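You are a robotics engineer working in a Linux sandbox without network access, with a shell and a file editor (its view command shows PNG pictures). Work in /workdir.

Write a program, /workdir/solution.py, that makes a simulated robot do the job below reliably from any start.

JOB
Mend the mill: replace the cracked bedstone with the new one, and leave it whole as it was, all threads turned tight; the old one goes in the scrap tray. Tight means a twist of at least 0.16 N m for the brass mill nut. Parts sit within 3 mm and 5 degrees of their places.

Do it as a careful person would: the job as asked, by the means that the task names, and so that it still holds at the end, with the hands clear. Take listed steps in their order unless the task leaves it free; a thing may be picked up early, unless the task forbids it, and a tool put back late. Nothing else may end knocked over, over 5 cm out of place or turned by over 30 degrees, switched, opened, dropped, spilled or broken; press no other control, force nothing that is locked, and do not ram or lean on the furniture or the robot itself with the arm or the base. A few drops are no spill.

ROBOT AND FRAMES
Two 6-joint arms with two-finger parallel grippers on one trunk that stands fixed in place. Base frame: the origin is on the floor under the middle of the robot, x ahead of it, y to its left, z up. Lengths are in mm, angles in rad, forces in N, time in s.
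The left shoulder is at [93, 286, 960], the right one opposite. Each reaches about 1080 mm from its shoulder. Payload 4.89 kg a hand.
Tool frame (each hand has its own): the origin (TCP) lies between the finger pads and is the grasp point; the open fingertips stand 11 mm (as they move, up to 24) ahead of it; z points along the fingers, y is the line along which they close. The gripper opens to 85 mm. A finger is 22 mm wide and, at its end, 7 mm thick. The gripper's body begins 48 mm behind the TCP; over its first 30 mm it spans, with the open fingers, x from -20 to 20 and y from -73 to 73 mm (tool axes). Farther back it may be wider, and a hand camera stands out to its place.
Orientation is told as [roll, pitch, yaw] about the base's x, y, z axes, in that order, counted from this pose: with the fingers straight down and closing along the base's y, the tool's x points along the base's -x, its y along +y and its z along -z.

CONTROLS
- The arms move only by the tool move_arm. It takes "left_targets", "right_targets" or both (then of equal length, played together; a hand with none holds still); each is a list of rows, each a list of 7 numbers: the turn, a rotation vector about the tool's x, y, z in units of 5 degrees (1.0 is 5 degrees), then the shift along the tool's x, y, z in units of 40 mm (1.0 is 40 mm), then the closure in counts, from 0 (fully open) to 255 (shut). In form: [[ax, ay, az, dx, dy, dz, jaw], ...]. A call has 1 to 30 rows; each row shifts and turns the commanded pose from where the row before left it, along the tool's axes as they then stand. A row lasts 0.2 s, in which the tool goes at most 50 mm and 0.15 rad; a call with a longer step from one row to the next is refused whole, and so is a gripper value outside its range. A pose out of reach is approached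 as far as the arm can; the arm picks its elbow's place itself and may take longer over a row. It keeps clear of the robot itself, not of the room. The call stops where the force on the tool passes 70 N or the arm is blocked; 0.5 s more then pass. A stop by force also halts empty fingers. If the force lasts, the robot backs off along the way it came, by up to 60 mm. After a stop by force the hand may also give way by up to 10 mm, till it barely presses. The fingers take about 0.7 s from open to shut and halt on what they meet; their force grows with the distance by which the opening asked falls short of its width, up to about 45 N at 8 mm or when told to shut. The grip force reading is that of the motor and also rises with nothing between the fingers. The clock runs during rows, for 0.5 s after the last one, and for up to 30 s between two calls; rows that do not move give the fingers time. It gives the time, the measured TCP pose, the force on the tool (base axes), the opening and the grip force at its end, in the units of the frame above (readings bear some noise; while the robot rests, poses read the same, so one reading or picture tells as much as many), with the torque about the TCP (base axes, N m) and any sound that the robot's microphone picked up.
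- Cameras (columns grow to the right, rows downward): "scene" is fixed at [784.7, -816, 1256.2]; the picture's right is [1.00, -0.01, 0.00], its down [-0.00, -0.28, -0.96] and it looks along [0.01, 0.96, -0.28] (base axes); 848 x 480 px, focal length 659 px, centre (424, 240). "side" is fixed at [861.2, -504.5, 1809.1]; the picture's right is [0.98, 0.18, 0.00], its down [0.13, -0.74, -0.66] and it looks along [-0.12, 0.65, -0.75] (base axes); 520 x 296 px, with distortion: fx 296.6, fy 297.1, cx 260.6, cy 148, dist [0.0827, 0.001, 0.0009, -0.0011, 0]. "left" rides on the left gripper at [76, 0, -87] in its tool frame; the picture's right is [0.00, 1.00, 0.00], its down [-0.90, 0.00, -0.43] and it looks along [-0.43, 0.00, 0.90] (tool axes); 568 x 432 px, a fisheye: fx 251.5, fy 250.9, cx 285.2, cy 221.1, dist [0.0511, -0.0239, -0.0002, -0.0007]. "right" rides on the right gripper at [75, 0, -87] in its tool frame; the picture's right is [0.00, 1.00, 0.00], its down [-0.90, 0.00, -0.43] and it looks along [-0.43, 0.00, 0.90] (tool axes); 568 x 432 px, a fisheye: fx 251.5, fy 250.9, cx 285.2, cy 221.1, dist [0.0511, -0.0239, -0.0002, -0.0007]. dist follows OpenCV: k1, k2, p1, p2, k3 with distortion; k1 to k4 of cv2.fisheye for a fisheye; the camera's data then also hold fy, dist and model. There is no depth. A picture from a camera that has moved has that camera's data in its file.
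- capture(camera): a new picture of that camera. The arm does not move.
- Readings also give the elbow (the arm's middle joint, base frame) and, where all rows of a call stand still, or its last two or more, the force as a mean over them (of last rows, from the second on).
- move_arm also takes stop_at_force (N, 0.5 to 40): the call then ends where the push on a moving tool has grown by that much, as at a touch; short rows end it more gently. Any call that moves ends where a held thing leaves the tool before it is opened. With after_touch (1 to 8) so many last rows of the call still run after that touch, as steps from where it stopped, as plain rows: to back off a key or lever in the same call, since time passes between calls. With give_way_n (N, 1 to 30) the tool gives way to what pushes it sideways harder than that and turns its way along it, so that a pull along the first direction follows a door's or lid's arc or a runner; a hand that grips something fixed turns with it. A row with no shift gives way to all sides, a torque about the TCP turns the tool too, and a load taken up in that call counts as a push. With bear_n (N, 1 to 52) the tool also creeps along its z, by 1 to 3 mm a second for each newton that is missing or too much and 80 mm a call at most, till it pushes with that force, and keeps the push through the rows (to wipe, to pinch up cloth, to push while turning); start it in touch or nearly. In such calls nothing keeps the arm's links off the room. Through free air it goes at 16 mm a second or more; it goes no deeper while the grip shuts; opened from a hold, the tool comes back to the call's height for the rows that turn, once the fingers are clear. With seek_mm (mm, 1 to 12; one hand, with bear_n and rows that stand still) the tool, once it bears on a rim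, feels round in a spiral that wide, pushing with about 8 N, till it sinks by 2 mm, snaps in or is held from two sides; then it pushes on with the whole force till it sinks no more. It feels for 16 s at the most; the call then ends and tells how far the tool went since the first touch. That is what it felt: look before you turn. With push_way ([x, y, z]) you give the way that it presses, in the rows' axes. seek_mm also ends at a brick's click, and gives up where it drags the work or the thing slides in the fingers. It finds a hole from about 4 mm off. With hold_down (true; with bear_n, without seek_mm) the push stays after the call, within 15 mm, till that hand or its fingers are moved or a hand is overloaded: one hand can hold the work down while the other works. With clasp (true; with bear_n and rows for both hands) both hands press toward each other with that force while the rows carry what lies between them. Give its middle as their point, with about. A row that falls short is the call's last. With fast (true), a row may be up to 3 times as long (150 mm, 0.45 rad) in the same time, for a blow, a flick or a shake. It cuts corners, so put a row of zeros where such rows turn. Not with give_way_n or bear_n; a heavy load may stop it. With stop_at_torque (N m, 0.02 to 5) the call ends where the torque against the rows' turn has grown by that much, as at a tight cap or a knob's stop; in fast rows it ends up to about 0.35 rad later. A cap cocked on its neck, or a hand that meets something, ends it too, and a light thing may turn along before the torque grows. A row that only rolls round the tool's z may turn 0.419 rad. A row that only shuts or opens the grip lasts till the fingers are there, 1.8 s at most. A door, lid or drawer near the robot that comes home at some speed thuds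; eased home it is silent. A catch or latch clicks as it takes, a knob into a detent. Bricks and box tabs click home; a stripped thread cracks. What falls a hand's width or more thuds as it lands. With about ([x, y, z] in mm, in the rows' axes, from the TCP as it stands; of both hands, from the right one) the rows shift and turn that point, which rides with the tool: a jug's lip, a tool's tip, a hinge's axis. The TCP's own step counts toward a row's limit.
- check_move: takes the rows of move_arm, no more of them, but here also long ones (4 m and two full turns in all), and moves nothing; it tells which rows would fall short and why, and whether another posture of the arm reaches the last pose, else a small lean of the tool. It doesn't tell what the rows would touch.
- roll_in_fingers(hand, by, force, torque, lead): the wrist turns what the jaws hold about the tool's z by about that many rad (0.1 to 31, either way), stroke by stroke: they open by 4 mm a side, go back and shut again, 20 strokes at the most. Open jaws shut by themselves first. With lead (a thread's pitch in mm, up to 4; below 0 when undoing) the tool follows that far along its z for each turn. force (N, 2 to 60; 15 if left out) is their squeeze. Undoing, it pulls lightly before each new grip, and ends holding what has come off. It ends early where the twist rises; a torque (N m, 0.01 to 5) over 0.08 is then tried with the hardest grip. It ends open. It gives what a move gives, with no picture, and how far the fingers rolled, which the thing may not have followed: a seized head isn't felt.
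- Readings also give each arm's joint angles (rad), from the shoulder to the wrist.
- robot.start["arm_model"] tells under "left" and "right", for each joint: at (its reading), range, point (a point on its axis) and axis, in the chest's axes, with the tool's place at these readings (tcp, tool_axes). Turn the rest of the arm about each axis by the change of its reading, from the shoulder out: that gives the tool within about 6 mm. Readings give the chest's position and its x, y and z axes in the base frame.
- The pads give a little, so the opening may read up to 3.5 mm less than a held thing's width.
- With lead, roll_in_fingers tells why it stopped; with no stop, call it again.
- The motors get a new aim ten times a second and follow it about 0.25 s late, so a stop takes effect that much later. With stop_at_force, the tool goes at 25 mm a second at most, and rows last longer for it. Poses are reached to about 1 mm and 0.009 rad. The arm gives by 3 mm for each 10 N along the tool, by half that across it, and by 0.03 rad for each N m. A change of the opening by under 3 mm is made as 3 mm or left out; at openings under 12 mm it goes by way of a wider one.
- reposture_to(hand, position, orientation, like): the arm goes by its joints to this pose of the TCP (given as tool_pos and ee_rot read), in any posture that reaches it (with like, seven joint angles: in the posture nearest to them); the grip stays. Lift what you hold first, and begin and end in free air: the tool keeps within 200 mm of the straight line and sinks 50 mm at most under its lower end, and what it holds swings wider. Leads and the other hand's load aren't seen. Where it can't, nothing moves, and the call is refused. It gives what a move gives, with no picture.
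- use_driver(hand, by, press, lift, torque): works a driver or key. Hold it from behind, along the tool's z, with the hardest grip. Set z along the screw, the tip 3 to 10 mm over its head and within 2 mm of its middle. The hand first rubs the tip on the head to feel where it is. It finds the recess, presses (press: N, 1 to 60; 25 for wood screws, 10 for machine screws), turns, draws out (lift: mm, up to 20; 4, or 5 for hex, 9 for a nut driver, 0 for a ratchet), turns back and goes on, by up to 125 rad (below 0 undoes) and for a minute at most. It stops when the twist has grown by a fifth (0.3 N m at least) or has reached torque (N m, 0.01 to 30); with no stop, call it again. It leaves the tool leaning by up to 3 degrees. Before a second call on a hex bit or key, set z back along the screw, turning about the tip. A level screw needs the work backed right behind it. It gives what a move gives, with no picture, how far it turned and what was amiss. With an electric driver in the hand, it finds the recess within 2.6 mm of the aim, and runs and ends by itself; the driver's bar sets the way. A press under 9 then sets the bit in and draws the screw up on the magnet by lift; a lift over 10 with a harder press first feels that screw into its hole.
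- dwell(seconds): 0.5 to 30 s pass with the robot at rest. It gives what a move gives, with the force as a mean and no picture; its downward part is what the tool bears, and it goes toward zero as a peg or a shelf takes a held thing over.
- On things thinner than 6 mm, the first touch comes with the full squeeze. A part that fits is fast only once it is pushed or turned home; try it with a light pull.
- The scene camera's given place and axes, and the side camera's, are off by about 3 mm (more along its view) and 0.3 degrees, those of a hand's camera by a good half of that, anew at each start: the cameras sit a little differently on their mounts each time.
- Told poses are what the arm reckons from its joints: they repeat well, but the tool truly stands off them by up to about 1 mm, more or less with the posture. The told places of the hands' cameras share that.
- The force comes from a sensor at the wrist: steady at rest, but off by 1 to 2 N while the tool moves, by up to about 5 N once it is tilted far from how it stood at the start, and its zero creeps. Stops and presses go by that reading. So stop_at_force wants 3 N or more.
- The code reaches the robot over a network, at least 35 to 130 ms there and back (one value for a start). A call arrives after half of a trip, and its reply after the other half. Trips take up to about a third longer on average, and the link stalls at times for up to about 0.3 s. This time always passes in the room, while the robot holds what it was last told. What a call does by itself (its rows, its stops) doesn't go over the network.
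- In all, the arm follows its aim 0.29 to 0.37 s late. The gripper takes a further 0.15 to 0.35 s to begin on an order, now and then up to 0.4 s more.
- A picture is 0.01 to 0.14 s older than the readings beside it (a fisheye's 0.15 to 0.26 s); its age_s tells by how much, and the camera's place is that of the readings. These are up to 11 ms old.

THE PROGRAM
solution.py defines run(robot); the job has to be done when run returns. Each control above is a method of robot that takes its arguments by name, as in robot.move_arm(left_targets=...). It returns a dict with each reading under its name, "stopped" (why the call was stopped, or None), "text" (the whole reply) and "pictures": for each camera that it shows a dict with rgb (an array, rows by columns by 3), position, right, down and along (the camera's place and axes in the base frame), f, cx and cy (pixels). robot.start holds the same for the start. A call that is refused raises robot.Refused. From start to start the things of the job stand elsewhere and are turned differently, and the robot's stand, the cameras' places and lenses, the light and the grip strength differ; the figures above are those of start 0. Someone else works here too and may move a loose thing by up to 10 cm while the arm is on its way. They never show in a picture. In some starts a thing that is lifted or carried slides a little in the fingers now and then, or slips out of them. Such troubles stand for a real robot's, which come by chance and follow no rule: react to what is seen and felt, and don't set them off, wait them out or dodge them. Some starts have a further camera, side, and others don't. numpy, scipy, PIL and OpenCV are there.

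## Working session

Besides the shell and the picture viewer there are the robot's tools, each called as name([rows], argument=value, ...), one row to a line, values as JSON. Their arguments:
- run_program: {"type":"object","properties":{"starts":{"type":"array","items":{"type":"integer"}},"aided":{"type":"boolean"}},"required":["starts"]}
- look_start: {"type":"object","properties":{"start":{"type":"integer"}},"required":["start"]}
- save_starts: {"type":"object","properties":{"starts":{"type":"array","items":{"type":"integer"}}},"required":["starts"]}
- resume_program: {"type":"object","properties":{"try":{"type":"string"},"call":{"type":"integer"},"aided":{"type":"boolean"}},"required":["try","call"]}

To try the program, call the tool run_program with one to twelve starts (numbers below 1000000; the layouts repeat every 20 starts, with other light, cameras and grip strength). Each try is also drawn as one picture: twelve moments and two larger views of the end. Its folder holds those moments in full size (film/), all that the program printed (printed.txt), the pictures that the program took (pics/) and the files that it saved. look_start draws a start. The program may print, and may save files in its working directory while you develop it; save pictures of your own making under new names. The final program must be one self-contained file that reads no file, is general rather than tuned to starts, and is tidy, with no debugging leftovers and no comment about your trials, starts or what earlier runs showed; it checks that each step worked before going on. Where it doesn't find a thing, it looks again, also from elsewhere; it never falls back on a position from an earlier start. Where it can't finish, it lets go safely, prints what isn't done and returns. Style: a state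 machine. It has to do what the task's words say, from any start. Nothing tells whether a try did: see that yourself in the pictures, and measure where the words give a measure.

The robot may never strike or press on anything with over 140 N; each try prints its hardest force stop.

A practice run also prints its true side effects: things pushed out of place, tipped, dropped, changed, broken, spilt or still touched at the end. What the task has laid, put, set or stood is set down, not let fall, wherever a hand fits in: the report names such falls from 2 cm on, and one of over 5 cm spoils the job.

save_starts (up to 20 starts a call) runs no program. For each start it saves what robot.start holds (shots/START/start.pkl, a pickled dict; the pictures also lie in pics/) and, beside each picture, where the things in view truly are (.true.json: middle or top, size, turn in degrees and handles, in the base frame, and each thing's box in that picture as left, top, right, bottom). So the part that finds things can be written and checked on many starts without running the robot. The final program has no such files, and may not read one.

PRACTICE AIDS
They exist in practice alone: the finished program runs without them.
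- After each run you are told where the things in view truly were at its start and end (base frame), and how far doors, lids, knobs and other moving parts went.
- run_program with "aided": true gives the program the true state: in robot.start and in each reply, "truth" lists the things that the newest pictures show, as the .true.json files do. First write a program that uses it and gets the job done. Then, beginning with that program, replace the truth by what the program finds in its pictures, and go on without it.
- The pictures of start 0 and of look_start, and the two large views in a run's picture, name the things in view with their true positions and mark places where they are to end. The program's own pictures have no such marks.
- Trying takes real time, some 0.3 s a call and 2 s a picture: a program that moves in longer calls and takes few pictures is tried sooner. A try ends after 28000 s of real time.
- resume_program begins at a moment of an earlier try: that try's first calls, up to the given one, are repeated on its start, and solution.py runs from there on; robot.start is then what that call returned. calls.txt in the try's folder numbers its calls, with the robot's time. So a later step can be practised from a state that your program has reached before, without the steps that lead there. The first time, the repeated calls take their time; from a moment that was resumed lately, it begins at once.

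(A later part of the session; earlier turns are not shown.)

View /tmp/m1.png

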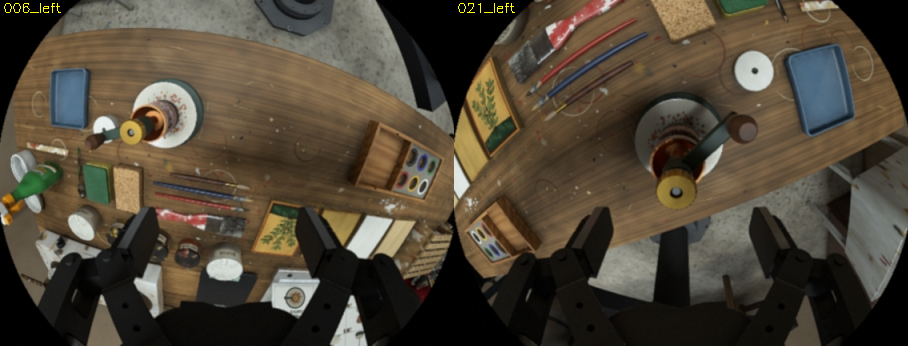

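```bash
cd /workdir && md5sum solution.py dev/solution_run016.py && wc -l dev/src/*.py && cat dev/src/60_job.py
```

```text
569da6998d2018e34c77bf97d9dfc50e  solution.py
569da6998d2018e34c77bf97d9dfc50e  dev/solution_run016.py
  238 dev/src/10_shapes.py
  258 dev/src/20_vision.py
  200 dev/src/30_arm.py
  324 dev/src/40_bench.py
  146 dev/src/50_hand.py
  432 dev/src/60_job.py
 1598 total
# ---------------------------------------------------------------- the job

# Stands of the hand for a look, as (turn from the radial azimuth, TCP ahead, TCP to the left, TCP height, lean).
SURVEY = [(1.05, 20, 110, 300, 0.0), (0.0, -6, 0, 210, STONE_LEAN), (0.0, 50, 0, 300, 0.0),
          (-1.05, 20, -110, 300, 0.0), (-2.7, 0, 0, 215, 0.0)]
WIDE_LOOKS = [(turn, 60, 0, 300, 0.0) for turn in (1.05, -1.05)]
CLOSE_LOOKS = [(turn, -60, 0, TRAVEL_HEIGHT, 0.0) for turn in (2.1, 0.0, -2.1)]
SURE = 0.38             # least quality of a match that is believed
FAINT = 0.27            # the same for one that is worth a closer look
MOVED_SPAN = 130.0
MOST_SLIDE = 20.0       # how far a part can slide down in the fingers and still be held
SNUG_TORQUE = 0.08
TIGHT_TORQUE = 0.25
MOST_STROKES = 12
MOST_TROUBLES = 15
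MOST_ERRANDS = 60
MOST_REFITS = 2


class State(Enum):
    SURVEY = auto()
    CHOOSE = auto()
    APPROACH = auto()
    GRIP = auto()
    UNSCREW = auto()
    LIFT = auto()
    LAY_DOWN = auto()
    THREAD_ON = auto()
    SCREW = auto()
    SEARCH = auto()
    INSPECT = auto()
    RECOVER = auto()
    GIVE_UP = auto()
    DONE = auto()


class Job:
    """The state machine: each state is the method of its name, which returns the next state."""

    def __init__(self, robot):
        self.robot = robot
        self.hands = {name: Hand(robot, name) for name in ("left", "right")}
        self.hand = self.bench = self.planner = self.errand = None
        self.turn = None        # while a part is in the hand: its yaw past the hand's azimuth
        self.troubles = self.errands = self.refits = 0

    def run(self):
        state = State.SURVEY
        while state is not State.DONE:
            try:
                state = getattr(self, state.name.lower())()
            except Trouble as trouble:
                print(f"{state.name.lower()}: {trouble}")
                self.troubles += 1
                state = State.RECOVER if self.troubles < MOST_TROUBLES else State.GIVE_UP

    # ------------------------------------------------------------ looking

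    def use(self, arm):
        """Work with this arm's hand from now on; the other one makes room."""
        self.hand = self.hands[arm.name]
        for hand in self.hands.values():
            if hand is not self.hand:
                hand.rest()

    def look_from(self, centre, turn, ahead, left, height, lean):
        arm = self.hand.arm
        azimuth = float(arm.radial(centre)) + turn
        place = centre + ahead * heading(azimuth) + left * heading(azimuth + math.pi / 2) + height * UP
        self.hand.travel(arm.within_reach(Pose(place, azimuth, lean)))
        return self.hand.look()

    def look_around(self, shape, centre, span, views=()):
        """Find an upright thing in these views, or else from new ones over `centre` and round it."""
        found = locate(views, shape, centre, span) if views else None
        for offset, stand in itertools.product([np.zeros(3), *ring(min(span / 2, 220), 0.0, 4)], WIDE_LOOKS):
            if found and found.quality > SURE:
                break
            found = locate([self.look_from(centre + offset, *stand)], shape, centre, span)
        if not found or found.quality <= SURE:
            raise Trouble(f"the {shape.name} is nowhere to be seen")
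        return found

    def spot_part(self, shape, centre, stands, span, least=SURE):
        """Look about `centre` for a loose part that may lie in any way; None where it isn't seen."""
        bench, views = self.bench, [self.look_from(centre, *stand) for stand in stands]
        for view in views:
            view.cover([body for thing in bench.things.values() if thing.shape not in (shape, TRAY)
                        for body in thing.bodies()])
        found = [how_it_lies(views, replace(spot, base=bench.ground(spot.base)))
                 for spot in spots(views, shape, centre, span, 6)]
        best = best_of(replace(part, quality=part.quality - 0.15 * bench.cluttered(part.base)) for part in found)
        return best if best and best.quality > least else None

    def find_part(self, shape, centre):
        """Find a loose part at `centre` or round it, and make sure from close by how it lies; or None."""
        centre = np.r_[centre[:2], self.bench.level]
        part = self.spot_part(shape, centre, CLOSE_LOOKS, 200)
        if part and apart(part.base, centre) < 60:
            return part
        offsets = [np.zeros(3), *ring(220, 0.0, 6)]
        farther = (self.spot_part(shape, centre + offset, WIDE_LOOKS, 250, FAINT) for offset in offsets)
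        guesses = filter(None, itertools.chain([part], farther))
        return next(filter(None, (self.spot_part(shape, guess.base, CLOSE_LOOKS, 30) for guess in guesses)), None)

    def in_hand(self):
        """The carried part, where it is if it hasn't slid in the fingers."""
        grasp, pose = self.errand.put, self.hand.pose
        return Thing(grasp.shape, pose.point + pose.axes @ grasp.point - grasp.height * UP, pose.azimuth + self.turn)

    def has_moved(self, shape, tolerance):
        """Look at a thing from here and note its place; tells whether that isn't where it was thought to be."""
        known, stand, view = self.bench.things[shape], self.hand.pose, self.hand.look()
        if self.turn is not None:
            view.cover(self.in_hand().bodies())
        found = align([view], known)
        if found.quality < SURE + 0.1 and not known.tilt:
            found = best_of(filter(None, [found, locate([view], shape, known.base, MOVED_SPAN)]))
        if found.quality < SURE:
            loose = shape not in (MILL, TRAY)
            found = self.find_part(shape, known.base) if loose else self.look_around(shape, known.base, 2 * MOVED_SPAN)
            if not found or found.tilt != known.tilt:
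                raise Trouble(f"the {shape.name} doesn't lie as it did")
            self.hand.travel(stand)
        turned = (shape in (TRAY, CRANK) or known.tilt % math.pi) and abs(wrap(found.yaw - known.yaw)) > 0.2
        moved = apart(found.base, known.base) > tolerance or turned
        if moved or shape is not MILL:
            self.bench.note(found)
        return moved

    def hover(self, plan, rise, watched):
        """Stand over the planned hold, planning anew until the watched thing is seen where the plan has it."""
        for _ in range(5):
            hold = plan()
            if not math.isfinite(hold.strain):
                raise Trouble(f"there is no room to hold the {hold.grasp.shape.name}")
            self.hand.travel(hold.pose.shifted(rise * UP))
            if not watched or not self.has_moved(watched, 5.0):
                return hold
        raise Trouble(f"the {watched.name} is never where it was last seen")

    # ------------------------------------------------------------ handling

    def gauge_nut(self, mill):
        """The height of the nut's top, felt with shut fingers."""
        hand = self.hand
        top = Pose(mill.base + (NUT.seat + NUT.height + fingertip(0)) * UP, float(hand.arm.radial(mill.base)))
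        hand.travel(top.shifted(25 * UP))
        hand.set_width(0.0)
        hand.feel(top.shifted(7 * UP), 5, 4)
        touched = hand.feel(top.shifted(-8 * UP), 1.5, 4)
        height = hand.pose.point[2] - fingertip(0) + 0.7
        hand.move(top.shifted(25 * UP))
        hand.width = FULL_OPENING
        if not touched:
            raise Trouble("the nut isn't there to be felt")
        return height

    def check_held(self):
        if not self.hand.holds(self.errand.take):
            raise Trouble(f"the {self.errand.shape.name} slipped from the fingers")

    def release(self, thing):
        """Let go of the part where it now stands, and draw the hand up."""
        hand = self.hand
        hand.set_width(self.errand.put.wide)
        self.turn = None
        self.bench.note(thing)
        on_mill = thing.shape in self.bench.stack
        hand.move(hand.pose.shifted((CLEAR_OF_MILL - thing.shape.seat if on_mill else HOVER) * UP))

    def regrip_nut(self, twist, raised=1.0):
        """Let go of the nut on the spindle, and take it again at this twist, so far over its seat."""
        hand, grasp = self.hand, self.errand.take
        hand.set_width(grasp.wide - 6)
        hand.roll_to(twist, height=grasp.pose(self.bench.seat(NUT), 0.0).point[2] + raised)
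        unloaded = hand.read("wrist_force")
        hand.grip(grasp)
        hand.give_way(unloaded)

    def takes_thread(self):
        """Give the nut its first half turn; tells whether it then holds on the spindle."""
        hand = self.hand
        hand.roll_to(-ROLL_RANGE, pace=0.19, stop_at_torque=SNUG_TORQUE)
        if hand.tug():
            return True
        hand.roll_to(1.0, height=hand.pose.point[2])
        return False

    def undone(self):
        """What is still to be done, in words."""
        bench = self.bench
        if not bench:
            return ["the mill and its parts weren't all found"]
        faults = [f"the {part.name} isn't on the mill" for part in MENDED_STACK if part not in bench.stack]
        faults += [f"the {part.name} doesn't sit right" for part in bench.stack if part in bench.amiss]
        return faults + ["the cracked bedstone isn't in the scrap tray"] * (not bench.scrapped())

    # ------------------------------------------------------------ the states

    def survey(self):
        """Find the mill, trim the hand's camera on it, and map the bench."""
        pictures = self.robot.start["pictures"]
        views = [View(pictures["scene"]), *(Hand(self.robot, name).view(pictures[name]) for name in self.hands)]
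        for guess in mill_candidates(views, NOMINAL_BENCH):
            main, other = sorted((hand.arm for hand in self.hands.values()), key=lambda arm: apart(arm.root, guess))
            self.use(main)
            views = [self.look_from(guess, *SURVEY[0])]
            mill = locate(views, MILL, guess, 2 * MOVED_SPAN)
            if mill and mill.quality > SURE:
                break
        else:
            raise Trouble("the mill is nowhere to be seen")
        views += [self.look_from(mill.base, *stand) for stand in SURVEY[1:]]
        if align(views[-1:], mill, step=3.0).quality < SURE:
            raise Trouble("the mill isn't where it was first seen")
        _, mill = calibrate(views, mill, 10.0)
        level = self.gauge_nut(mill) - NUT.seat - NUT.height
        self.hand.mount, mill = calibrate(views, Thing(MILL, np.r_[mill.base[:2], level]), 0.3)
        for hand in self.hands.values():
            hand.level = level
        yaw = crank_yaw(views, mill)
        things = [mill, *(Thing(shape, mill.base + shape.seat * UP, yaw) for shape in WORN_STACK)]
        del views[1]
        things += [self.look_around(shape, mill.base, span, views) for shape, span in ((NEW_STONE, 480), (TRAY, 600))]
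        self.bench = Bench(views, things)
        self.planner = Planner(self.bench, main, other)
        return State.CHOOSE

    def choose(self):
        """Decide which part is carried next, by which hand, and where to."""
        self.errand = self.planner.next_errand()
        self.errands += 1
        if not self.errand:
            return State.INSPECT
        if self.errands > MOST_ERRANDS or not math.isfinite(self.errand.cost):
            print(f"There is no way to move the {self.errand.shape.name} where it has to go.")
            return State.GIVE_UP
        self.use(self.errand.arm)
        return State.APPROACH

    def approach(self):
        """Bring the open fingers round the part."""
        hand, grasp, shape = self.hand, self.errand.take, self.errand.shape
        on_mill = shape in self.bench.stack
        hand.width = grasp.wide
        rise = CLEAR_OF_MILL - shape.seat if on_mill else HOVER
        hold = self.hover(lambda: self.planner.pick(hand.arm, grasp), rise, MILL if on_mill else shape)
        thing, azimuth = self.bench.things[shape], hold.azimuth
        if grasp.turn is not None:
            azimuth += wrap(thing.yaw - grasp.turn - azimuth)
        pose = grasp.pose(thing.base, azimuth)
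        hand.settle(pose.shifted(rise * UP))
        if hand.feel(pose, 5, 6):
            if hand.pose.point[2] > pose.point[2] + 4:
                self.bench.snag(hand.pose.placed(fingertip_corners(grasp.wide)))
                raise Trouble(f"the fingers met something on their way to the {shape.name}")
            pose = pose.at_height(hand.pose.point[2] + 2)
        hand.settle(pose)
        return State.UNSCREW if on_mill and shape is NUT else State.GRIP

    def grip(self):
        self.hand.grip(self.errand.take)
        return State.LIFT

    def unscrew(self):
        """Undo the nut stroke by stroke, with a light pull, until it comes away."""
        hand = self.hand
        for stroke in range(MOST_STROKES):
            self.regrip_nut(-ROLL_RANGE, min(stroke * THREAD_PITCH * ROLL_RANGE / math.pi, THREAD_LENGTH))
            hand.nudge(1.0 * UP)
            hand.roll_to(ROLL_RANGE)
            if not hand.tug():
                return State.LIFT
        raise Trouble("the nut doesn't come off")

    def lift(self):
        """Raise the part, off the spindle if it is on it."""
        hand, shape = self.hand, self.errand.shape
        thing = self.bench.things[shape]
        rise = CLEAR_OF_MILL - shape.seat if shape in self.bench.stack else HOVER
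        height, unloaded = hand.pose.point[2] + rise, hand.read("wrist_force")
        self.turn = thing.yaw - hand.pose.azimuth
        self.bench.take(shape)
        for _ in range(4):
            caught = hand.feel(hand.pose.at_height(height), 5, 8)
            self.check_held()
            if not caught:
                return State.THREAD_ON if self.errand.goal is Goal.MILL else State.LAY_DOWN
            hand.give_way(unloaded)
        hand.feel(hand.pose.at_height(height - rise), 2.5, 4)
        hand.set_width(self.errand.take.wide)
        raise Trouble(f"the {shape.name} sticks")

    def lay_down(self):
        """Set the part down in the tray or on clear wood."""
        hand, errand, shape = self.hand, self.errand, self.errand.shape
        if errand.goal is Goal.TRAY:
            self.hover(lambda: self.planner.scrap(hand.arm, errand.put), HOVER, TRAY)
            hold = self.hover(lambda: self.planner.scrap(hand.arm, errand.put), HOVER, None)
        else:
            hold = self.hover(lambda: self.planner.park(hand.arm, errand.put, errand.onward, self.turn), HOVER, None)
        touched = hand.feel(hold.pose.shifted(10 * UP), 5, 4) or hand.feel(hold.pose.shifted(-12 * UP), 2, 4)
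        self.check_held()
        thing = replace(self.in_hand(), base=np.r_[self.in_hand().base[:2], hold.base[2]])
        if not touched or hand.pose.point[2] - hold.pose.point[2] > MOST_SLIDE:
            self.bench.block(thing)
            raise Trouble(f"the {shape.name} doesn't come down where it should")
        self.release(thing)
        return State.SEARCH if errand.tipping else State.CHOOSE

    def thread_on(self):
        """Lower the part over the spindle onto its seat."""
        hand, shape = self.hand, self.errand.shape
        seated = self.hover(lambda: self.planner.fit(self.errand.put, self.turn), CLEAR_OF_MILL - shape.seat, MILL).pose
        leeway = THREAD_LENGTH + 2 if shape is NUT else MOST_SLIDE
        hand.feel(seated.shifted((SPINDLE_TOP - shape.seat + 7) * UP), 5, 4)
        for _ in range(4):
            touched = hand.feel(hand.pose.at_height(seated.point[2] - 10), 2.5, 4)
            self.check_held()
            down = touched and hand.pose.point[2] - seated.point[2] < leeway
            if not down:
                hand.seek(6)
            if shape is NUT:
                down = self.takes_thread()
            if down:
                break
        else:
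            raise Trouble(f"the {shape.name} doesn't go onto the spindle")
        self.check_held()
        self.bench.stack.append(shape)
        thing = Thing(shape, self.bench.seat(shape), hand.pose.azimuth + self.turn)
        if shape is not NUT:
            self.release(thing)
            return State.CHOOSE
        self.turn = None
        self.bench.note(thing)
        self.bench.amiss.add(NUT)
        return State.SCREW

    def screw(self):
        """Run the nut down its thread and tighten it."""
        hand = self.hand
        for _ in range(MOST_STROKES):
            self.regrip_nut(ROLL_RANGE)
            if not hand.roll_to(-ROLL_RANGE, pace=0.19, stop_at_torque=SNUG_TORQUE):
                continue
            self.regrip_nut(0.0)
            idle = hand.read("ft_torque")[2]
            for twist in np.arange(1, 25) * -0.05:
                hand.roll_to(twist)
                if hand.read("ft_torque")[2] - idle > TIGHT_TORQUE:
                    self.bench.amiss.discard(NUT)
                    self.release(self.bench.things[NUT])
                    return State.CHOOSE
        raise Trouble("the nut doesn't get tight")

    def search(self):
        """Find out where and how the errand's part lies now."""
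        shape = self.errand.shape
        self.hand.rise()
        self.hand.width = FULL_OPENING
        part = self.find_part(shape, self.bench.things[shape].base)
        if not part:
            print(f"The {shape.name} is nowhere to be seen.")
            self.bench.take(shape)
            return State.GIVE_UP
        self.bench.note(part)
        return State.CHOOSE

    def inspect(self):
        """Check the nut's height, the crank's way and the stone in the tray, and draw the hands clear."""
        bench = self.bench
        self.use(self.planner.main)
        if abs(self.gauge_nut(bench.mill) - bench.level - NUT.seat - NUT.height) > 2.0:
            bench.amiss.add(NUT)
        views = [self.look_from(bench.mill.base, *stand) for stand in SURVEY]
        bench.note(align(views, bench.mill))
        if abs(wrap(crank_yaw(views, bench.mill) - bench.crank_yaw)) > math.radians(4):
            bench.amiss.add(CRANK)
        views = [self.look_from(bench.things[TRAY].base, *WIDE_LOOKS[0])]
        for shape in (TRAY, OLD_STONE):
            bench.note(self.look_around(shape, bench.things[shape].base, MOVED_SPAN, views))
        if self.undone():
            self.refits += 1
            return State.CHOOSE if self.refits <= MOST_REFITS else State.GIVE_UP
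        self.hand.rest()
        print("The mill is mended and the cracked bedstone lies in the scrap tray.")
        return State.DONE

    def recover(self):
        """Get the hand clear after a trouble, and go on from what is then the case."""
        hand, bench, errand = self.hand, self.bench, self.errand
        if not errand:
            if hand:
                hand.rise()
            return State.CHOOSE if bench else State.SURVEY
        shape = errand.shape
        if self.turn is not None:
            if hand.holds(errand.take):
                hand.rise()
                self.errand = replace(errand, goal=Goal.BENCH)
                return State.LAY_DOWN
            bench.let_fall(self.in_hand(), over_spindle=apart(self.in_hand().base, bench.mill.base) < 8)
            self.turn = None
        elif shape in bench.amiss and hand.read("opening") < errand.take.width - 5:
            bench.let_fall(bench.things[shape], over_spindle=False)
        hand.set_width(errand.take.wide)
        hand.rise()
        return State.CHOOSE if shape in bench.stack else State.SEARCH

    def give_up(self):
        """Set down what the hand still holds, draw it clear, and tell what isn't done."""
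        hand = self.hand
        try:
            if self.turn is not None and hand.holds(self.errand.take):
                hand.rise()
                hand.travel(self.planner.park(hand.arm, self.errand.put, turn=self.turn).pose.shifted(HOVER * UP))
                hand.feel(hand.pose.at_height(hand.level), 3, 4)
            if self.errand:
                hand.set_width(max(hand.width, self.errand.take.wide))
            if hand:
                hand.rise()
                hand.rest()
        except Trouble as trouble:
            print(f"give_up: {trouble}")
        print(f"Not done: {'; '.join(self.undone()) or 'the last check of the mill'}.")
        return State.DONE


def run(robot):
    Job(robot).run()
```

```bash
cd /workdir && cat dev/src/40_bench.py
```

```text
# ---------------------------------------------------------------- the bench

MAP_SPAN = 560.0
MAP_CELL = 4.0
CLEAR_OF_MILL = SPINDLE_TOP + 24


class Bench:
    """What is known of the bench: where its wood is clear, and where the things of the job stand."""

    def __init__(self, views, things):
        self.things = {thing.shape: thing for thing in things}
        self.stack = list(WORN_STACK)
        self.crank_yaw = self.things[CRANK].yaw
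        self.amiss = set()      # parts that are at their goal, but have to be put there again
        self.grid = plane_grid(self.mill.base, MAP_SPAN, MAP_CELL)
        for view in views:
            view.cover([body for thing in things for body in thing.bodies()])
        votes = np.array([view.read("wood", self.grid) for view in views])
        seen = np.isfinite(votes).any(0)
        wood = ndimage.median_filter(known_mean(votes, 0), 3) > 0.58
        flecks, _ = ndimage.label(seen & ~wood)
        wood |= (flecks > 0) & (np.bincount(flecks.ravel())[flecks] < 25)
        gaps = {thing.shape: thing.gap(self.grid) for thing in things}
        shaded = (np.min(list(gaps.values()), 0) < 20) | (gaps[MILL] < 48)
        patches, _ = ndimage.label(ndimage.binary_opening(wood | shaded, iterations=3))
        patch = patches == patches[len(patches) // 2, len(patches) // 2]
        self.depth = self.depth_from_front(wood)
        self.clear_radius = MAP_CELL * ndimage.distance_transform_edt(np.pad(patch & (self.depth > 0), 1))[1:-1, 1:-1]
        clutter = seen & (self.depth > 20) & ~wood & ~shaded
        self.clutter_gap = MAP_CELL * ndimage.distance_transform_edt(~clutter)
        self.clutter_top = self.level + np.minimum(40 + MAP_CELL * ndimage.distance_transform_edt(clutter), 100)
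        self.snags = 0.5 * (self.clutter_gap < 7)   # how likely a fingertip is to meet something there

    def depth_from_front(self, wood):
        """How far each cell lies behind the front edge: the line before the mill where the wood begins."""
        angles, depths = np.radians(np.arange(-90.0, 91.0)), np.arange(-280, -40, MAP_CELL)
        inward, along = heading(angles[:, None, None]), heading(angles[:, None, None] + math.pi / 2)
        lines = self.mill.base + depths[:, None, None] * inward + np.linspace(-300, 300, 61)[:, None] * along
        rise = ndimage.gaussian_filter1d(self.lookup(wood, lines).mean(-1), 2.0, axis=1, order=1)
        angle, depth = peaks(rise, 1, 3)[0]
        return (self.grid - self.mill.base) @ heading(angles[angle]) - depths[depth]

    @property
    def mill(self):
        return self.things[MILL]

    @property
    def level(self):
        return self.mill.base[2]

    def seat(self, shape):
        return self.mill.base + shape.seat * UP

    def scrapped(self):
        stone = self.things.get(OLD_STONE)
        return stone is not None and bool(self.things[TRAY].gap(stone.base) < -OLD_STONE.radius + 6)

    def note(self, thing):
        """Take in where a thing stands now; what is on the mill or in the tray goes along with it."""
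        for shape in {MILL: self.stack, TRAY: [OLD_STONE] * self.scrapped()}.get(thing.shape, []):
            rider = self.things[shape]
            self.things[shape] = replace(rider, base=rider.base + thing.base - self.things[thing.shape].base)
        self.things[thing.shape] = thing

    def take(self, shape):
        """The part is off the bench and off the mill."""
        self.things.pop(shape, None)
        self.amiss.discard(shape)
        self.stack = [part for part in self.stack if part is not shape]

    def let_fall(self, thing, over_spindle):
        """The part is out of the fingers: down the spindle, or else somewhere near the thing's place."""
        self.take(thing.shape)
        self.note(replace(thing, base=self.seat(thing.shape) if over_spindle else self.ground(thing.base)))
        self.amiss.add(thing.shape)
        if over_spindle:
            self.stack.append(thing.shape)

    def ground(self, point):
        """The point of the bench, or of the tray's floor, under this one."""
        return np.r_[point[:2], self.level + TRAY_FLOOR * (self.things[TRAY].gap(point) < 0)]

    def cluttered(self, point):
        """Whether there was no bare wood at this point when the job began."""
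        return self.lookup(self.clear_radius, point) == 0

    def block(self, thing):
        """Put nothing down any more where this thing would stand."""
        self.clear_radius = np.clip(thing.gap(self.grid), 0, self.clear_radius)

    def snag(self, points):
        """The fingers met something at one of these points."""
        self.snags += np.min([apart(self.grid, point) for point in points], 0) < 10

    def lookup(self, table, points):
        index = np.clip(np.rint((points - self.grid[0, 0]) / MAP_CELL).astype(int), 0, len(table) - 1)
        return table[index[..., 0], index[..., 1]]


# ---------------------------------------------------------------- choosing grips and places

HOVER = 70.0            # how far over a place on the bench the hand stops to look
CRANK_DRAG = 0.025      # how far the nut turns the crank along as it gets tight
OTHER_HAND_COST = 2.5
DETOUR_COST = 5.0


class Goal(Enum):
    BENCH = auto()
    TRAY = auto()
    MILL = auto()


@dataclass(frozen=True, eq=False)
class Hold:
    """A grasp on a part that stands at `base`; `strain` tells how awkward it is."""
    arm: Arm
    grasp: Grasp
    base: np.ndarray
    azimuth: float
    strain: float

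    @property
    def pose(self):
        return self.grasp.pose(self.base, self.azimuth)


@dataclass(frozen=True, eq=False)
class Errand:
    """One part carried by one hand; `onward` is the arm and the grasp that will take it on from the bench."""
    arm: Arm
    take: Grasp
    put: Grasp
    goal: Goal
    cost: float
    onward: tuple = None
    tipping: bool = False   # the part is a fallen one

    @property
    def shape(self):
        return self.take.shape


def shortfall(value, wanted, scale):
    return (np.maximum(wanted - value, 0) / scale) ** 2


def elbow_gap(thing, points):
    """Level distance of points from a thing; a fallen one claims more room, for a leaning hand."""
    return thing.gap(points) - (40 if thing.tilt else 0)


def cheapest(errands):
    return min(errands, key=lambda errand: errand.cost)


class Planner:
    """Chooses hands, grips and places that are within reach and keep clear of the other things."""

    def __init__(self, bench, main, other):
        self.bench, self.main = bench, main
        self.arms = {main: 0.0, other: OTHER_HAND_COST}

    def strain(self, arm, grasp, base, azimuth):
        """How awkward it is to hold a part that stands at `base`; infinite where it can't be done."""
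        bench, pose, lean = self.bench, grasp.pose(base, azimuth), abs(grasp.lean)
        centres, radii = arm.balls(pose, grasp.wide)
        on_mill = bool(np.all(apart(base, bench.mill.base) < 1))
        others = [thing for shape, thing in bench.things.items()
                  if shape is not grasp.shape and not (on_mill and shape in (MILL, *bench.stack))]
        room = np.min([thing.distance(centres) - radii for thing in others], (0, -1))
        over = np.maximum(centres[..., 2] - bench.lookup(bench.clutter_top, centres), 0)
        clutter_room = np.min(np.hypot(bench.lookup(bench.clutter_gap, centres), over) - radii, -1)
        raised = pose.shifted((CLEAR_OF_MILL - grasp.shape.seat if on_mill else HOVER) * UP)
        slack = np.minimum(arm.slack(pose), arm.slack(raised))
        twist = abs(wrap(azimuth - arm.radial(base)))
        snags = 0 if on_mill else bench.lookup(bench.snags, pose.placed(fingertip_corners(grasp.wide))).sum(-1)
        cost = ((twist * (0.7 + 1.5 * lean)) ** 2 + shortfall(slack, 40, 18) + 4 * snags + grasp.play / 4
                + shortfall(room, 26, 9) + shortfall(clutter_room, 20, 11))
        return np.where((slack > 6) & (room > -2) & (twist < ROLL_RANGE - 2 * lean), cost, np.inf)

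    def best_hold(self, arm, grasp, bases, azimuths=None, extra=0.0):
        """The least awkward of these places and azimuths."""
        bases = np.reshape(bases, (-1, 1, 3))
        if azimuths is None:
            azimuths = arm.radial(bases) + np.linspace(-1.6, 1.6, 33)
        azimuths = arm.unwind(bases, azimuths + np.zeros((len(bases), 1)))
        cost = self.strain(arm, grasp, bases, azimuths) + extra
        row, column = np.unravel_index(np.argmin(cost), cost.shape)
        return Hold(arm, grasp, bases[row, 0], float(azimuths[row, column]), float(cost[row, column]))

    def pick(self, arm, grasp):
        """How to take a part from where it is."""
        thing = self.bench.things[grasp.shape]
        return self.best_hold(arm, grasp, thing.base, None if grasp.turn is None else thing.yaw - grasp.turn)

    def fit(self, grasp, turn):
        """How to hold a part on its seat: the crank pointing as it did, the nut ready for its first half turn."""
        seat, azimuth = self.bench.seat(grasp.shape), None
        if grasp.shape is CRANK:
            azimuth = self.bench.crank_yaw + CRANK_DRAG - turn
        elif grasp.shape is NUT:
            azimuth = self.main.radial(seat) + 1.0
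        return self.best_hold(self.main, grasp, seat, azimuth)

    def scrap(self, arm, grasp):
        """Where in the tray, and how, to lay the cracked stone."""
        tray = self.bench.things[TRAY]
        bases = plane_grid(tray.base + TRAY_FLOOR * UP, 32, 4.0).reshape(-1, 3)
        bases = bases[tray.gap(bases) < -OLD_STONE.radius - TRAY_WALL - 5]
        return self.best_hold(arm, grasp, bases, extra=(apart(bases, tray.base)[:, None] / 16) ** 2)

    def park(self, arm, grasp, onward=None, turn=None):
        """Where on clear wood, and how, to put a part whose yaw is `turn` past the hand's azimuth."""
        bench, shape = self.bench, grasp.shape
        bases = bench.grid[::3, ::3][bench.clear_radius[::3, ::3] > shape.radius + 18]
        bases = bases[apart(bases, bench.mill.base) < 400][:, None]
        if not len(bases):
            raise Trouble("there is no clear place on the bench")
        azimuths = arm.radial(bases) + np.linspace(-1.2, 1.2, 9)
        if turn is None:
            turn = grasp.turn or 0.0
        others = [thing for thing in bench.things.values() if thing.shape is not shape]
        reserved = self.reserved(shape)
        spare, gaps = [], []
        for offset, radius, height in Thing(shape, np.zeros(3)).posts():
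            points = bases + offset[0] * heading(azimuths + turn)
            spare.append(bench.lookup(bench.clear_radius, points) - radius)
            gaps += [elbow_gap(thing, points) - radius for thing in others]
            gaps += [np.hypot(apart(points, centre), max(centre[2] - bench.level - height, 0)) - size - radius + 15
                     for centre, size in reserved]
        spare, gap = np.min(spare, 0), np.min(gaps, 0)
        cost = (shortfall(spare, 50, 20) + shortfall(gap, 55, 20) + shortfall(bench.lookup(bench.depth, bases), 115, 35)
                + (apart(bases, bench.mill.base) / 300) ** 2)
        if onward:
            heir, next_grasp = onward
            faces = heir.radial(bases) if next_grasp.turn is None else azimuths + turn - next_grasp.turn
            cost += self.strain(heir, next_grasp, bases, faces)
        return self.best_hold(arm, grasp, bases, azimuths, np.where((spare > 14) & (gap > 22), cost, np.inf))

    def reserved(self, shape):
        """Balls of room that the leaning hand will need for the stones, other than this one."""
        bench, holds = self.bench, []
        if shape is not OLD_STONE and not bench.scrapped():
            holds.append(min((self.scrap(arm, usual_grasp(OLD_STONE)) for arm in self.arms),
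                             key=lambda hold: hold.strain + self.arms[hold.arm]))
        holds += [self.pick(self.main, usual_grasp(stone)) for stone in (NEW_STONE, RUNNER)
                  if stone is not shape and stone in bench.things and stone not in bench.stack]
        if not shape.lean and RUNNER in bench.stack and OLD_STONE in bench.stack:
            holds.append(self.park(self.main, usual_grasp(RUNNER)))
        balls = []
        for hold in holds:
            if math.isfinite(hold.strain):
                balls += [*zip(*hold.arm.balls(hold.pose, hold.grasp.wide)), (hold.base, hold.grasp.shape.radius)]
        return [(centre, size) for centre, size in balls if centre[2] - size < bench.level + 80]

    def errand(self, shape, goal):
        """The easiest way to get an upright part to its goal, or to a place from where that is easier."""
        fitting = fitting_grasps(shape)
        grasps = fitting if shape in self.bench.stack else fitting + spare_grasps(shape)
        picks = {(arm, grasp): self.pick(arm, grasp).strain + cost
                 for arm, cost in self.arms.items() for grasp in grasps}
        if goal is Goal.TRAY:
            puts = {(arm, grasp): self.scrap(arm, grasp).strain for arm, grasp in picks}
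        elif goal is Goal.MILL:
            puts = {(self.main, grasp): self.fit(grasp, grasp.turn).strain for grasp in fitting}
        else:
            puts = {(self.main, grasp): 0.0 for grasp in grasps}
        best = cheapest(Errand(arm, grasp, grasp, goal, picks[arm, grasp] + puts[arm, grasp]) for arm, grasp in puts)
        onward = min(puts, key=puts.get)
        rest = DETOUR_COST + puts[onward]
        if best.cost < rest or goal is Goal.BENCH:
            return best
        detours = [Errand(arm, grasp, grasp, Goal.BENCH, cost + self.park(arm, grasp, onward).strain + rest, onward)
                   for (arm, grasp), cost in picks.items() if math.isfinite(cost)]
        return cheapest([best, *detours])

    def righting(self, part):
        """The easiest way to tip a fallen part back by up to a quarter turn, or to a place where that can be done."""
        errands = []
        for (arm, cost), side in itertools.product(self.arms.items(), (1, -1)):
            take, put = tipping_grasps(part, side)
            cost += self.park(arm, put).strain
            errands.append(Errand(arm, take, put, Goal.BENCH, cost + self.pick(arm, take).strain, tipping=True))
            carry = min((self.pick(arm, grasp) for grasp in carrying_grasps(part)), key=lambda hold: hold.strain)
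            cost += DETOUR_COST + carry.strain + self.park(arm, carry.grasp, (arm, take)).strain
            errands.append(Errand(arm, carry.grasp, carry.grasp, Goal.BENCH, cost, (arm, take), tipping=True))
        return cheapest(errands)

    def making_room(self, part):
        """Errands that take loose parts away from round this one."""
        bench = self.bench
        loose = [thing for shape, thing in bench.things.items()
                 if shape in MENDED_STACK and shape not in (part.shape, *bench.stack) and not thing.tilt]
        return [self.errand(thing.shape, Goal.BENCH) for thing in loose
                if min(elbow_gap(part, base) - radius for base, radius, _ in thing.posts()) < 45]

    def next_errand(self):
        """What to carry next, or None once the mill is built up again."""
        errand = self.due_errand()
        if errand and not math.isfinite(errand.cost):
            return cheapest([errand, *self.making_room(self.bench.things[errand.shape])])
        return errand

    def due_errand(self):
        """The most pressing errand: right what fell, clear the spindle, scrap the old stone, build up again."""
        bench, stack = self.bench, self.bench.stack
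        for thing in bench.things.values():
            if thing.tilt:
                return self.righting(thing)
        if NEW_STONE not in stack:
            fetch = self.errand(NEW_STONE, Goal.MILL)
            if fetch.goal is Goal.BENCH:
                return fetch
        if OLD_STONE in stack[:-1] or bench.amiss.intersection(stack[:-1]):
            return self.errand(stack[-1], Goal.BENCH)
        if OLD_STONE in bench.amiss or not bench.scrapped():
            scrap = self.errand(OLD_STONE, Goal.TRAY)
            if math.isfinite(scrap.cost) or not bench.scrapped():
                return scrap
        if bench.amiss.intersection(stack):
            return self.errand(stack[-1], Goal.MILL)
        return self.errand(MENDED_STACK[len(stack)], Goal.MILL) if stack != MENDED_STACK else None
```

```bash
cd /workdir && cat dev/src/50_hand.py
```

```text
# ---------------------------------------------------------------- moving a hand

TRAVEL_HEIGHT = 240.0   # of the TCP over the bench: hand and part then clear the mill
REST_HEIGHT = 400.0
ROW_SHIFT = 45.0
ROW_TURN = 0.135
ROW_ROLL = 0.41
SQUEEZE = 10.0          # how much narrower than the part the fingers are asked to close
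SIDEWAYS_GIVE = 0.15    # mm for each newton


class Hand:
    """One gripper with its camera."""

    def __init__(self, robot, name):
        self.robot, self.name, self.arm = robot, name, Arm(name, robot.start)
        self.readings = robot.start
        self.mount = np.zeros(6)
        self.width = FULL_OPENING
        self.level = NOMINAL_BENCH

    def read(self, name):
        return np.array(self.readings[f"{self.name}_{name}"], float)

    @property
    def axes(self):
        return Rotation.from_euler("xyz", self.read("ee_rot")).as_matrix() @ np.diag([-1.0, 1.0, -1.0])

    @property
    def pose(self):
        point, (_, across, fingers) = self.read("tool_pos"), self.axes.T
        azimuth = float(self.arm.unwind(point, math.atan2(-across[0], across[1])))
        return Pose(point, azimuth, math.atan2(fingers @ heading(azimuth), -fingers[2]))

    def holds(self, grasp):
        return -5.0 - grasp.play < self.read("opening") - grasp.width < 3.0 and self.read("grip_force") > 10

    def row(self, turn=(0, 0, 0), shift=(0, 0, 0)):
        closure = 255 * (1 - np.clip(self.width / FULL_OPENING, 0, 1))
        return np.r_[np.divide(turn, math.radians(5)), np.divide(shift, 40), closure].tolist()

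    def play(self, rows, **options):
        """Run the rows; tells whether a stop that was asked for ended them."""
        for first in range(0, len(rows), 30):
            try:
                self.readings = self.robot.move_arm(**{f"{self.name}_targets": rows[first:first + 30]}, **options)
            except self.robot.Refused as refusal:
                raise Trouble(f"a move was refused: {refusal}") from refusal
            if self.readings["stopped"]:
                if not options:
                    raise Trouble(f"the {self.name} hand was stopped: {self.readings['stopped']}")
                return True
        return False

    def rows_through(self, poses, step):
        start, axes, rows = self.pose, self.axes, []
        point = start.point
        for goal in poses:
            turn = math.hypot(goal.azimuth - start.azimuth, goal.lean - start.lean)
            count = math.ceil(max(np.linalg.norm(goal.point - start.point) / step, turn / ROW_TURN, 1))
            for share in np.arange(1, count + 1) / count:
                pose = start.towards(goal, share)
                rows.append(self.row(Rotation.from_matrix(axes.T @ pose.axes).as_rotvec(), (pose.point - point) @ axes))
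                point, axes = pose.point, pose.axes
            start = goal
        return rows

    def move(self, *poses):
        """Go straight from pose to pose through free air."""
        self.play(self.rows_through(poses, ROW_SHIFT))

    def settle(self, pose):
        """Take out what is left of the way to the pose, and come to rest there."""
        self.play(self.rows_through([pose], ROW_SHIFT) + [self.row()])

    def feel(self, pose, step, force):
        """Go slowly to the pose; tells whether something was touched on the way."""
        return self.play(self.rows_through([pose], step), stop_at_force=force)

    def nudge(self, shift):
        self.play([self.row(shift=shift @ self.axes)])

    def travel(self, goal):
        """Go to the pose; unless it is near, by way of a height that clears the mill."""
        here, height = self.pose, self.level + TRAVEL_HEIGHT
        turn = abs(goal.azimuth - here.azimuth) + abs(goal.lean - here.lean)
        near = apart(here.point, goal.point) < 12 and turn < 0.25
        raised = [self.arm.within_reach(pose.at_height(height)) for pose in (here, goal) if pose.point[2] < height - 5]
        self.move(*([] if near else raised), goal)
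        self.settle(goal)

    def rise(self):
        """Go carefully straight up, to a height that clears the mill."""
        if self.pose.point[2] < self.level + TRAVEL_HEIGHT - 5:
            self.feel(self.arm.within_reach(self.pose.at_height(self.level + TRAVEL_HEIGHT)), 5, 10)

    def rest(self):
        """Draw back to the arm's own side of the robot."""
        place = np.r_[self.arm.root[:2] + [360, 0], self.level + REST_HEIGHT]
        if np.linalg.norm(self.pose.point - place) > 10:
            self.travel(Pose(place, 0.0))

    def set_width(self, width):
        self.width = width
        self.play([self.row()])

    def grip(self, grasp):
        """Close on a part."""
        self.set_width(grasp.width - grasp.play - SQUEEZE)
        if not self.holds(grasp):
            raise Trouble(f"the {grasp.shape.name} isn't between the fingers")

    def give_way(self, unloaded):
        """Shift along a sideways force that has come since the `unloaded` reading."""
        push = (self.read("wrist_force") - unloaded) * [1, 1, 0]
        if np.linalg.norm(push) > 2.5:
            self.nudge(SIDEWAYS_GIVE * push)

    def roll_to(self, twist, pace=ROW_ROLL, height=None, **options):
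        """Roll the upright hand to this twist from its radial azimuth.

        It goes to the given height meanwhile, or else follows the nut's thread."""
        pose = self.pose
        angle = pose.azimuth - self.arm.radial(pose.point) - twist
        sink = angle * THREAD_PITCH / math.tau if height is None else pose.point[2] - height
        count = math.ceil(abs(angle) / pace + 1e-6)
        return self.play([self.row((0, 0, angle / count), (0, 0, sink / count))] * count, **options)

    def tug(self):
        """Pull lightly upward; tells whether what the hand holds is fast."""
        return self.feel(self.pose.shifted(6 * UP), 1.0, 3.5)

    def seek(self, span):
        """Press down lightly and feel round for the hole."""
        self.play([self.row()] * 3, bear_n=8, seek_mm=span, push_way=(-UP @ self.axes).tolist())

    def view(self, picture):
        view = View(picture)
        view.remount(self.mount)
        view.cover([self.read("tool_pos") + body @ self.axes.T for body in hand_bodies(float(self.read("opening")))])
        return view

    def look(self):
        return self.view(self.robot.capture(camera=self.name)["pictures"][self.name])
```

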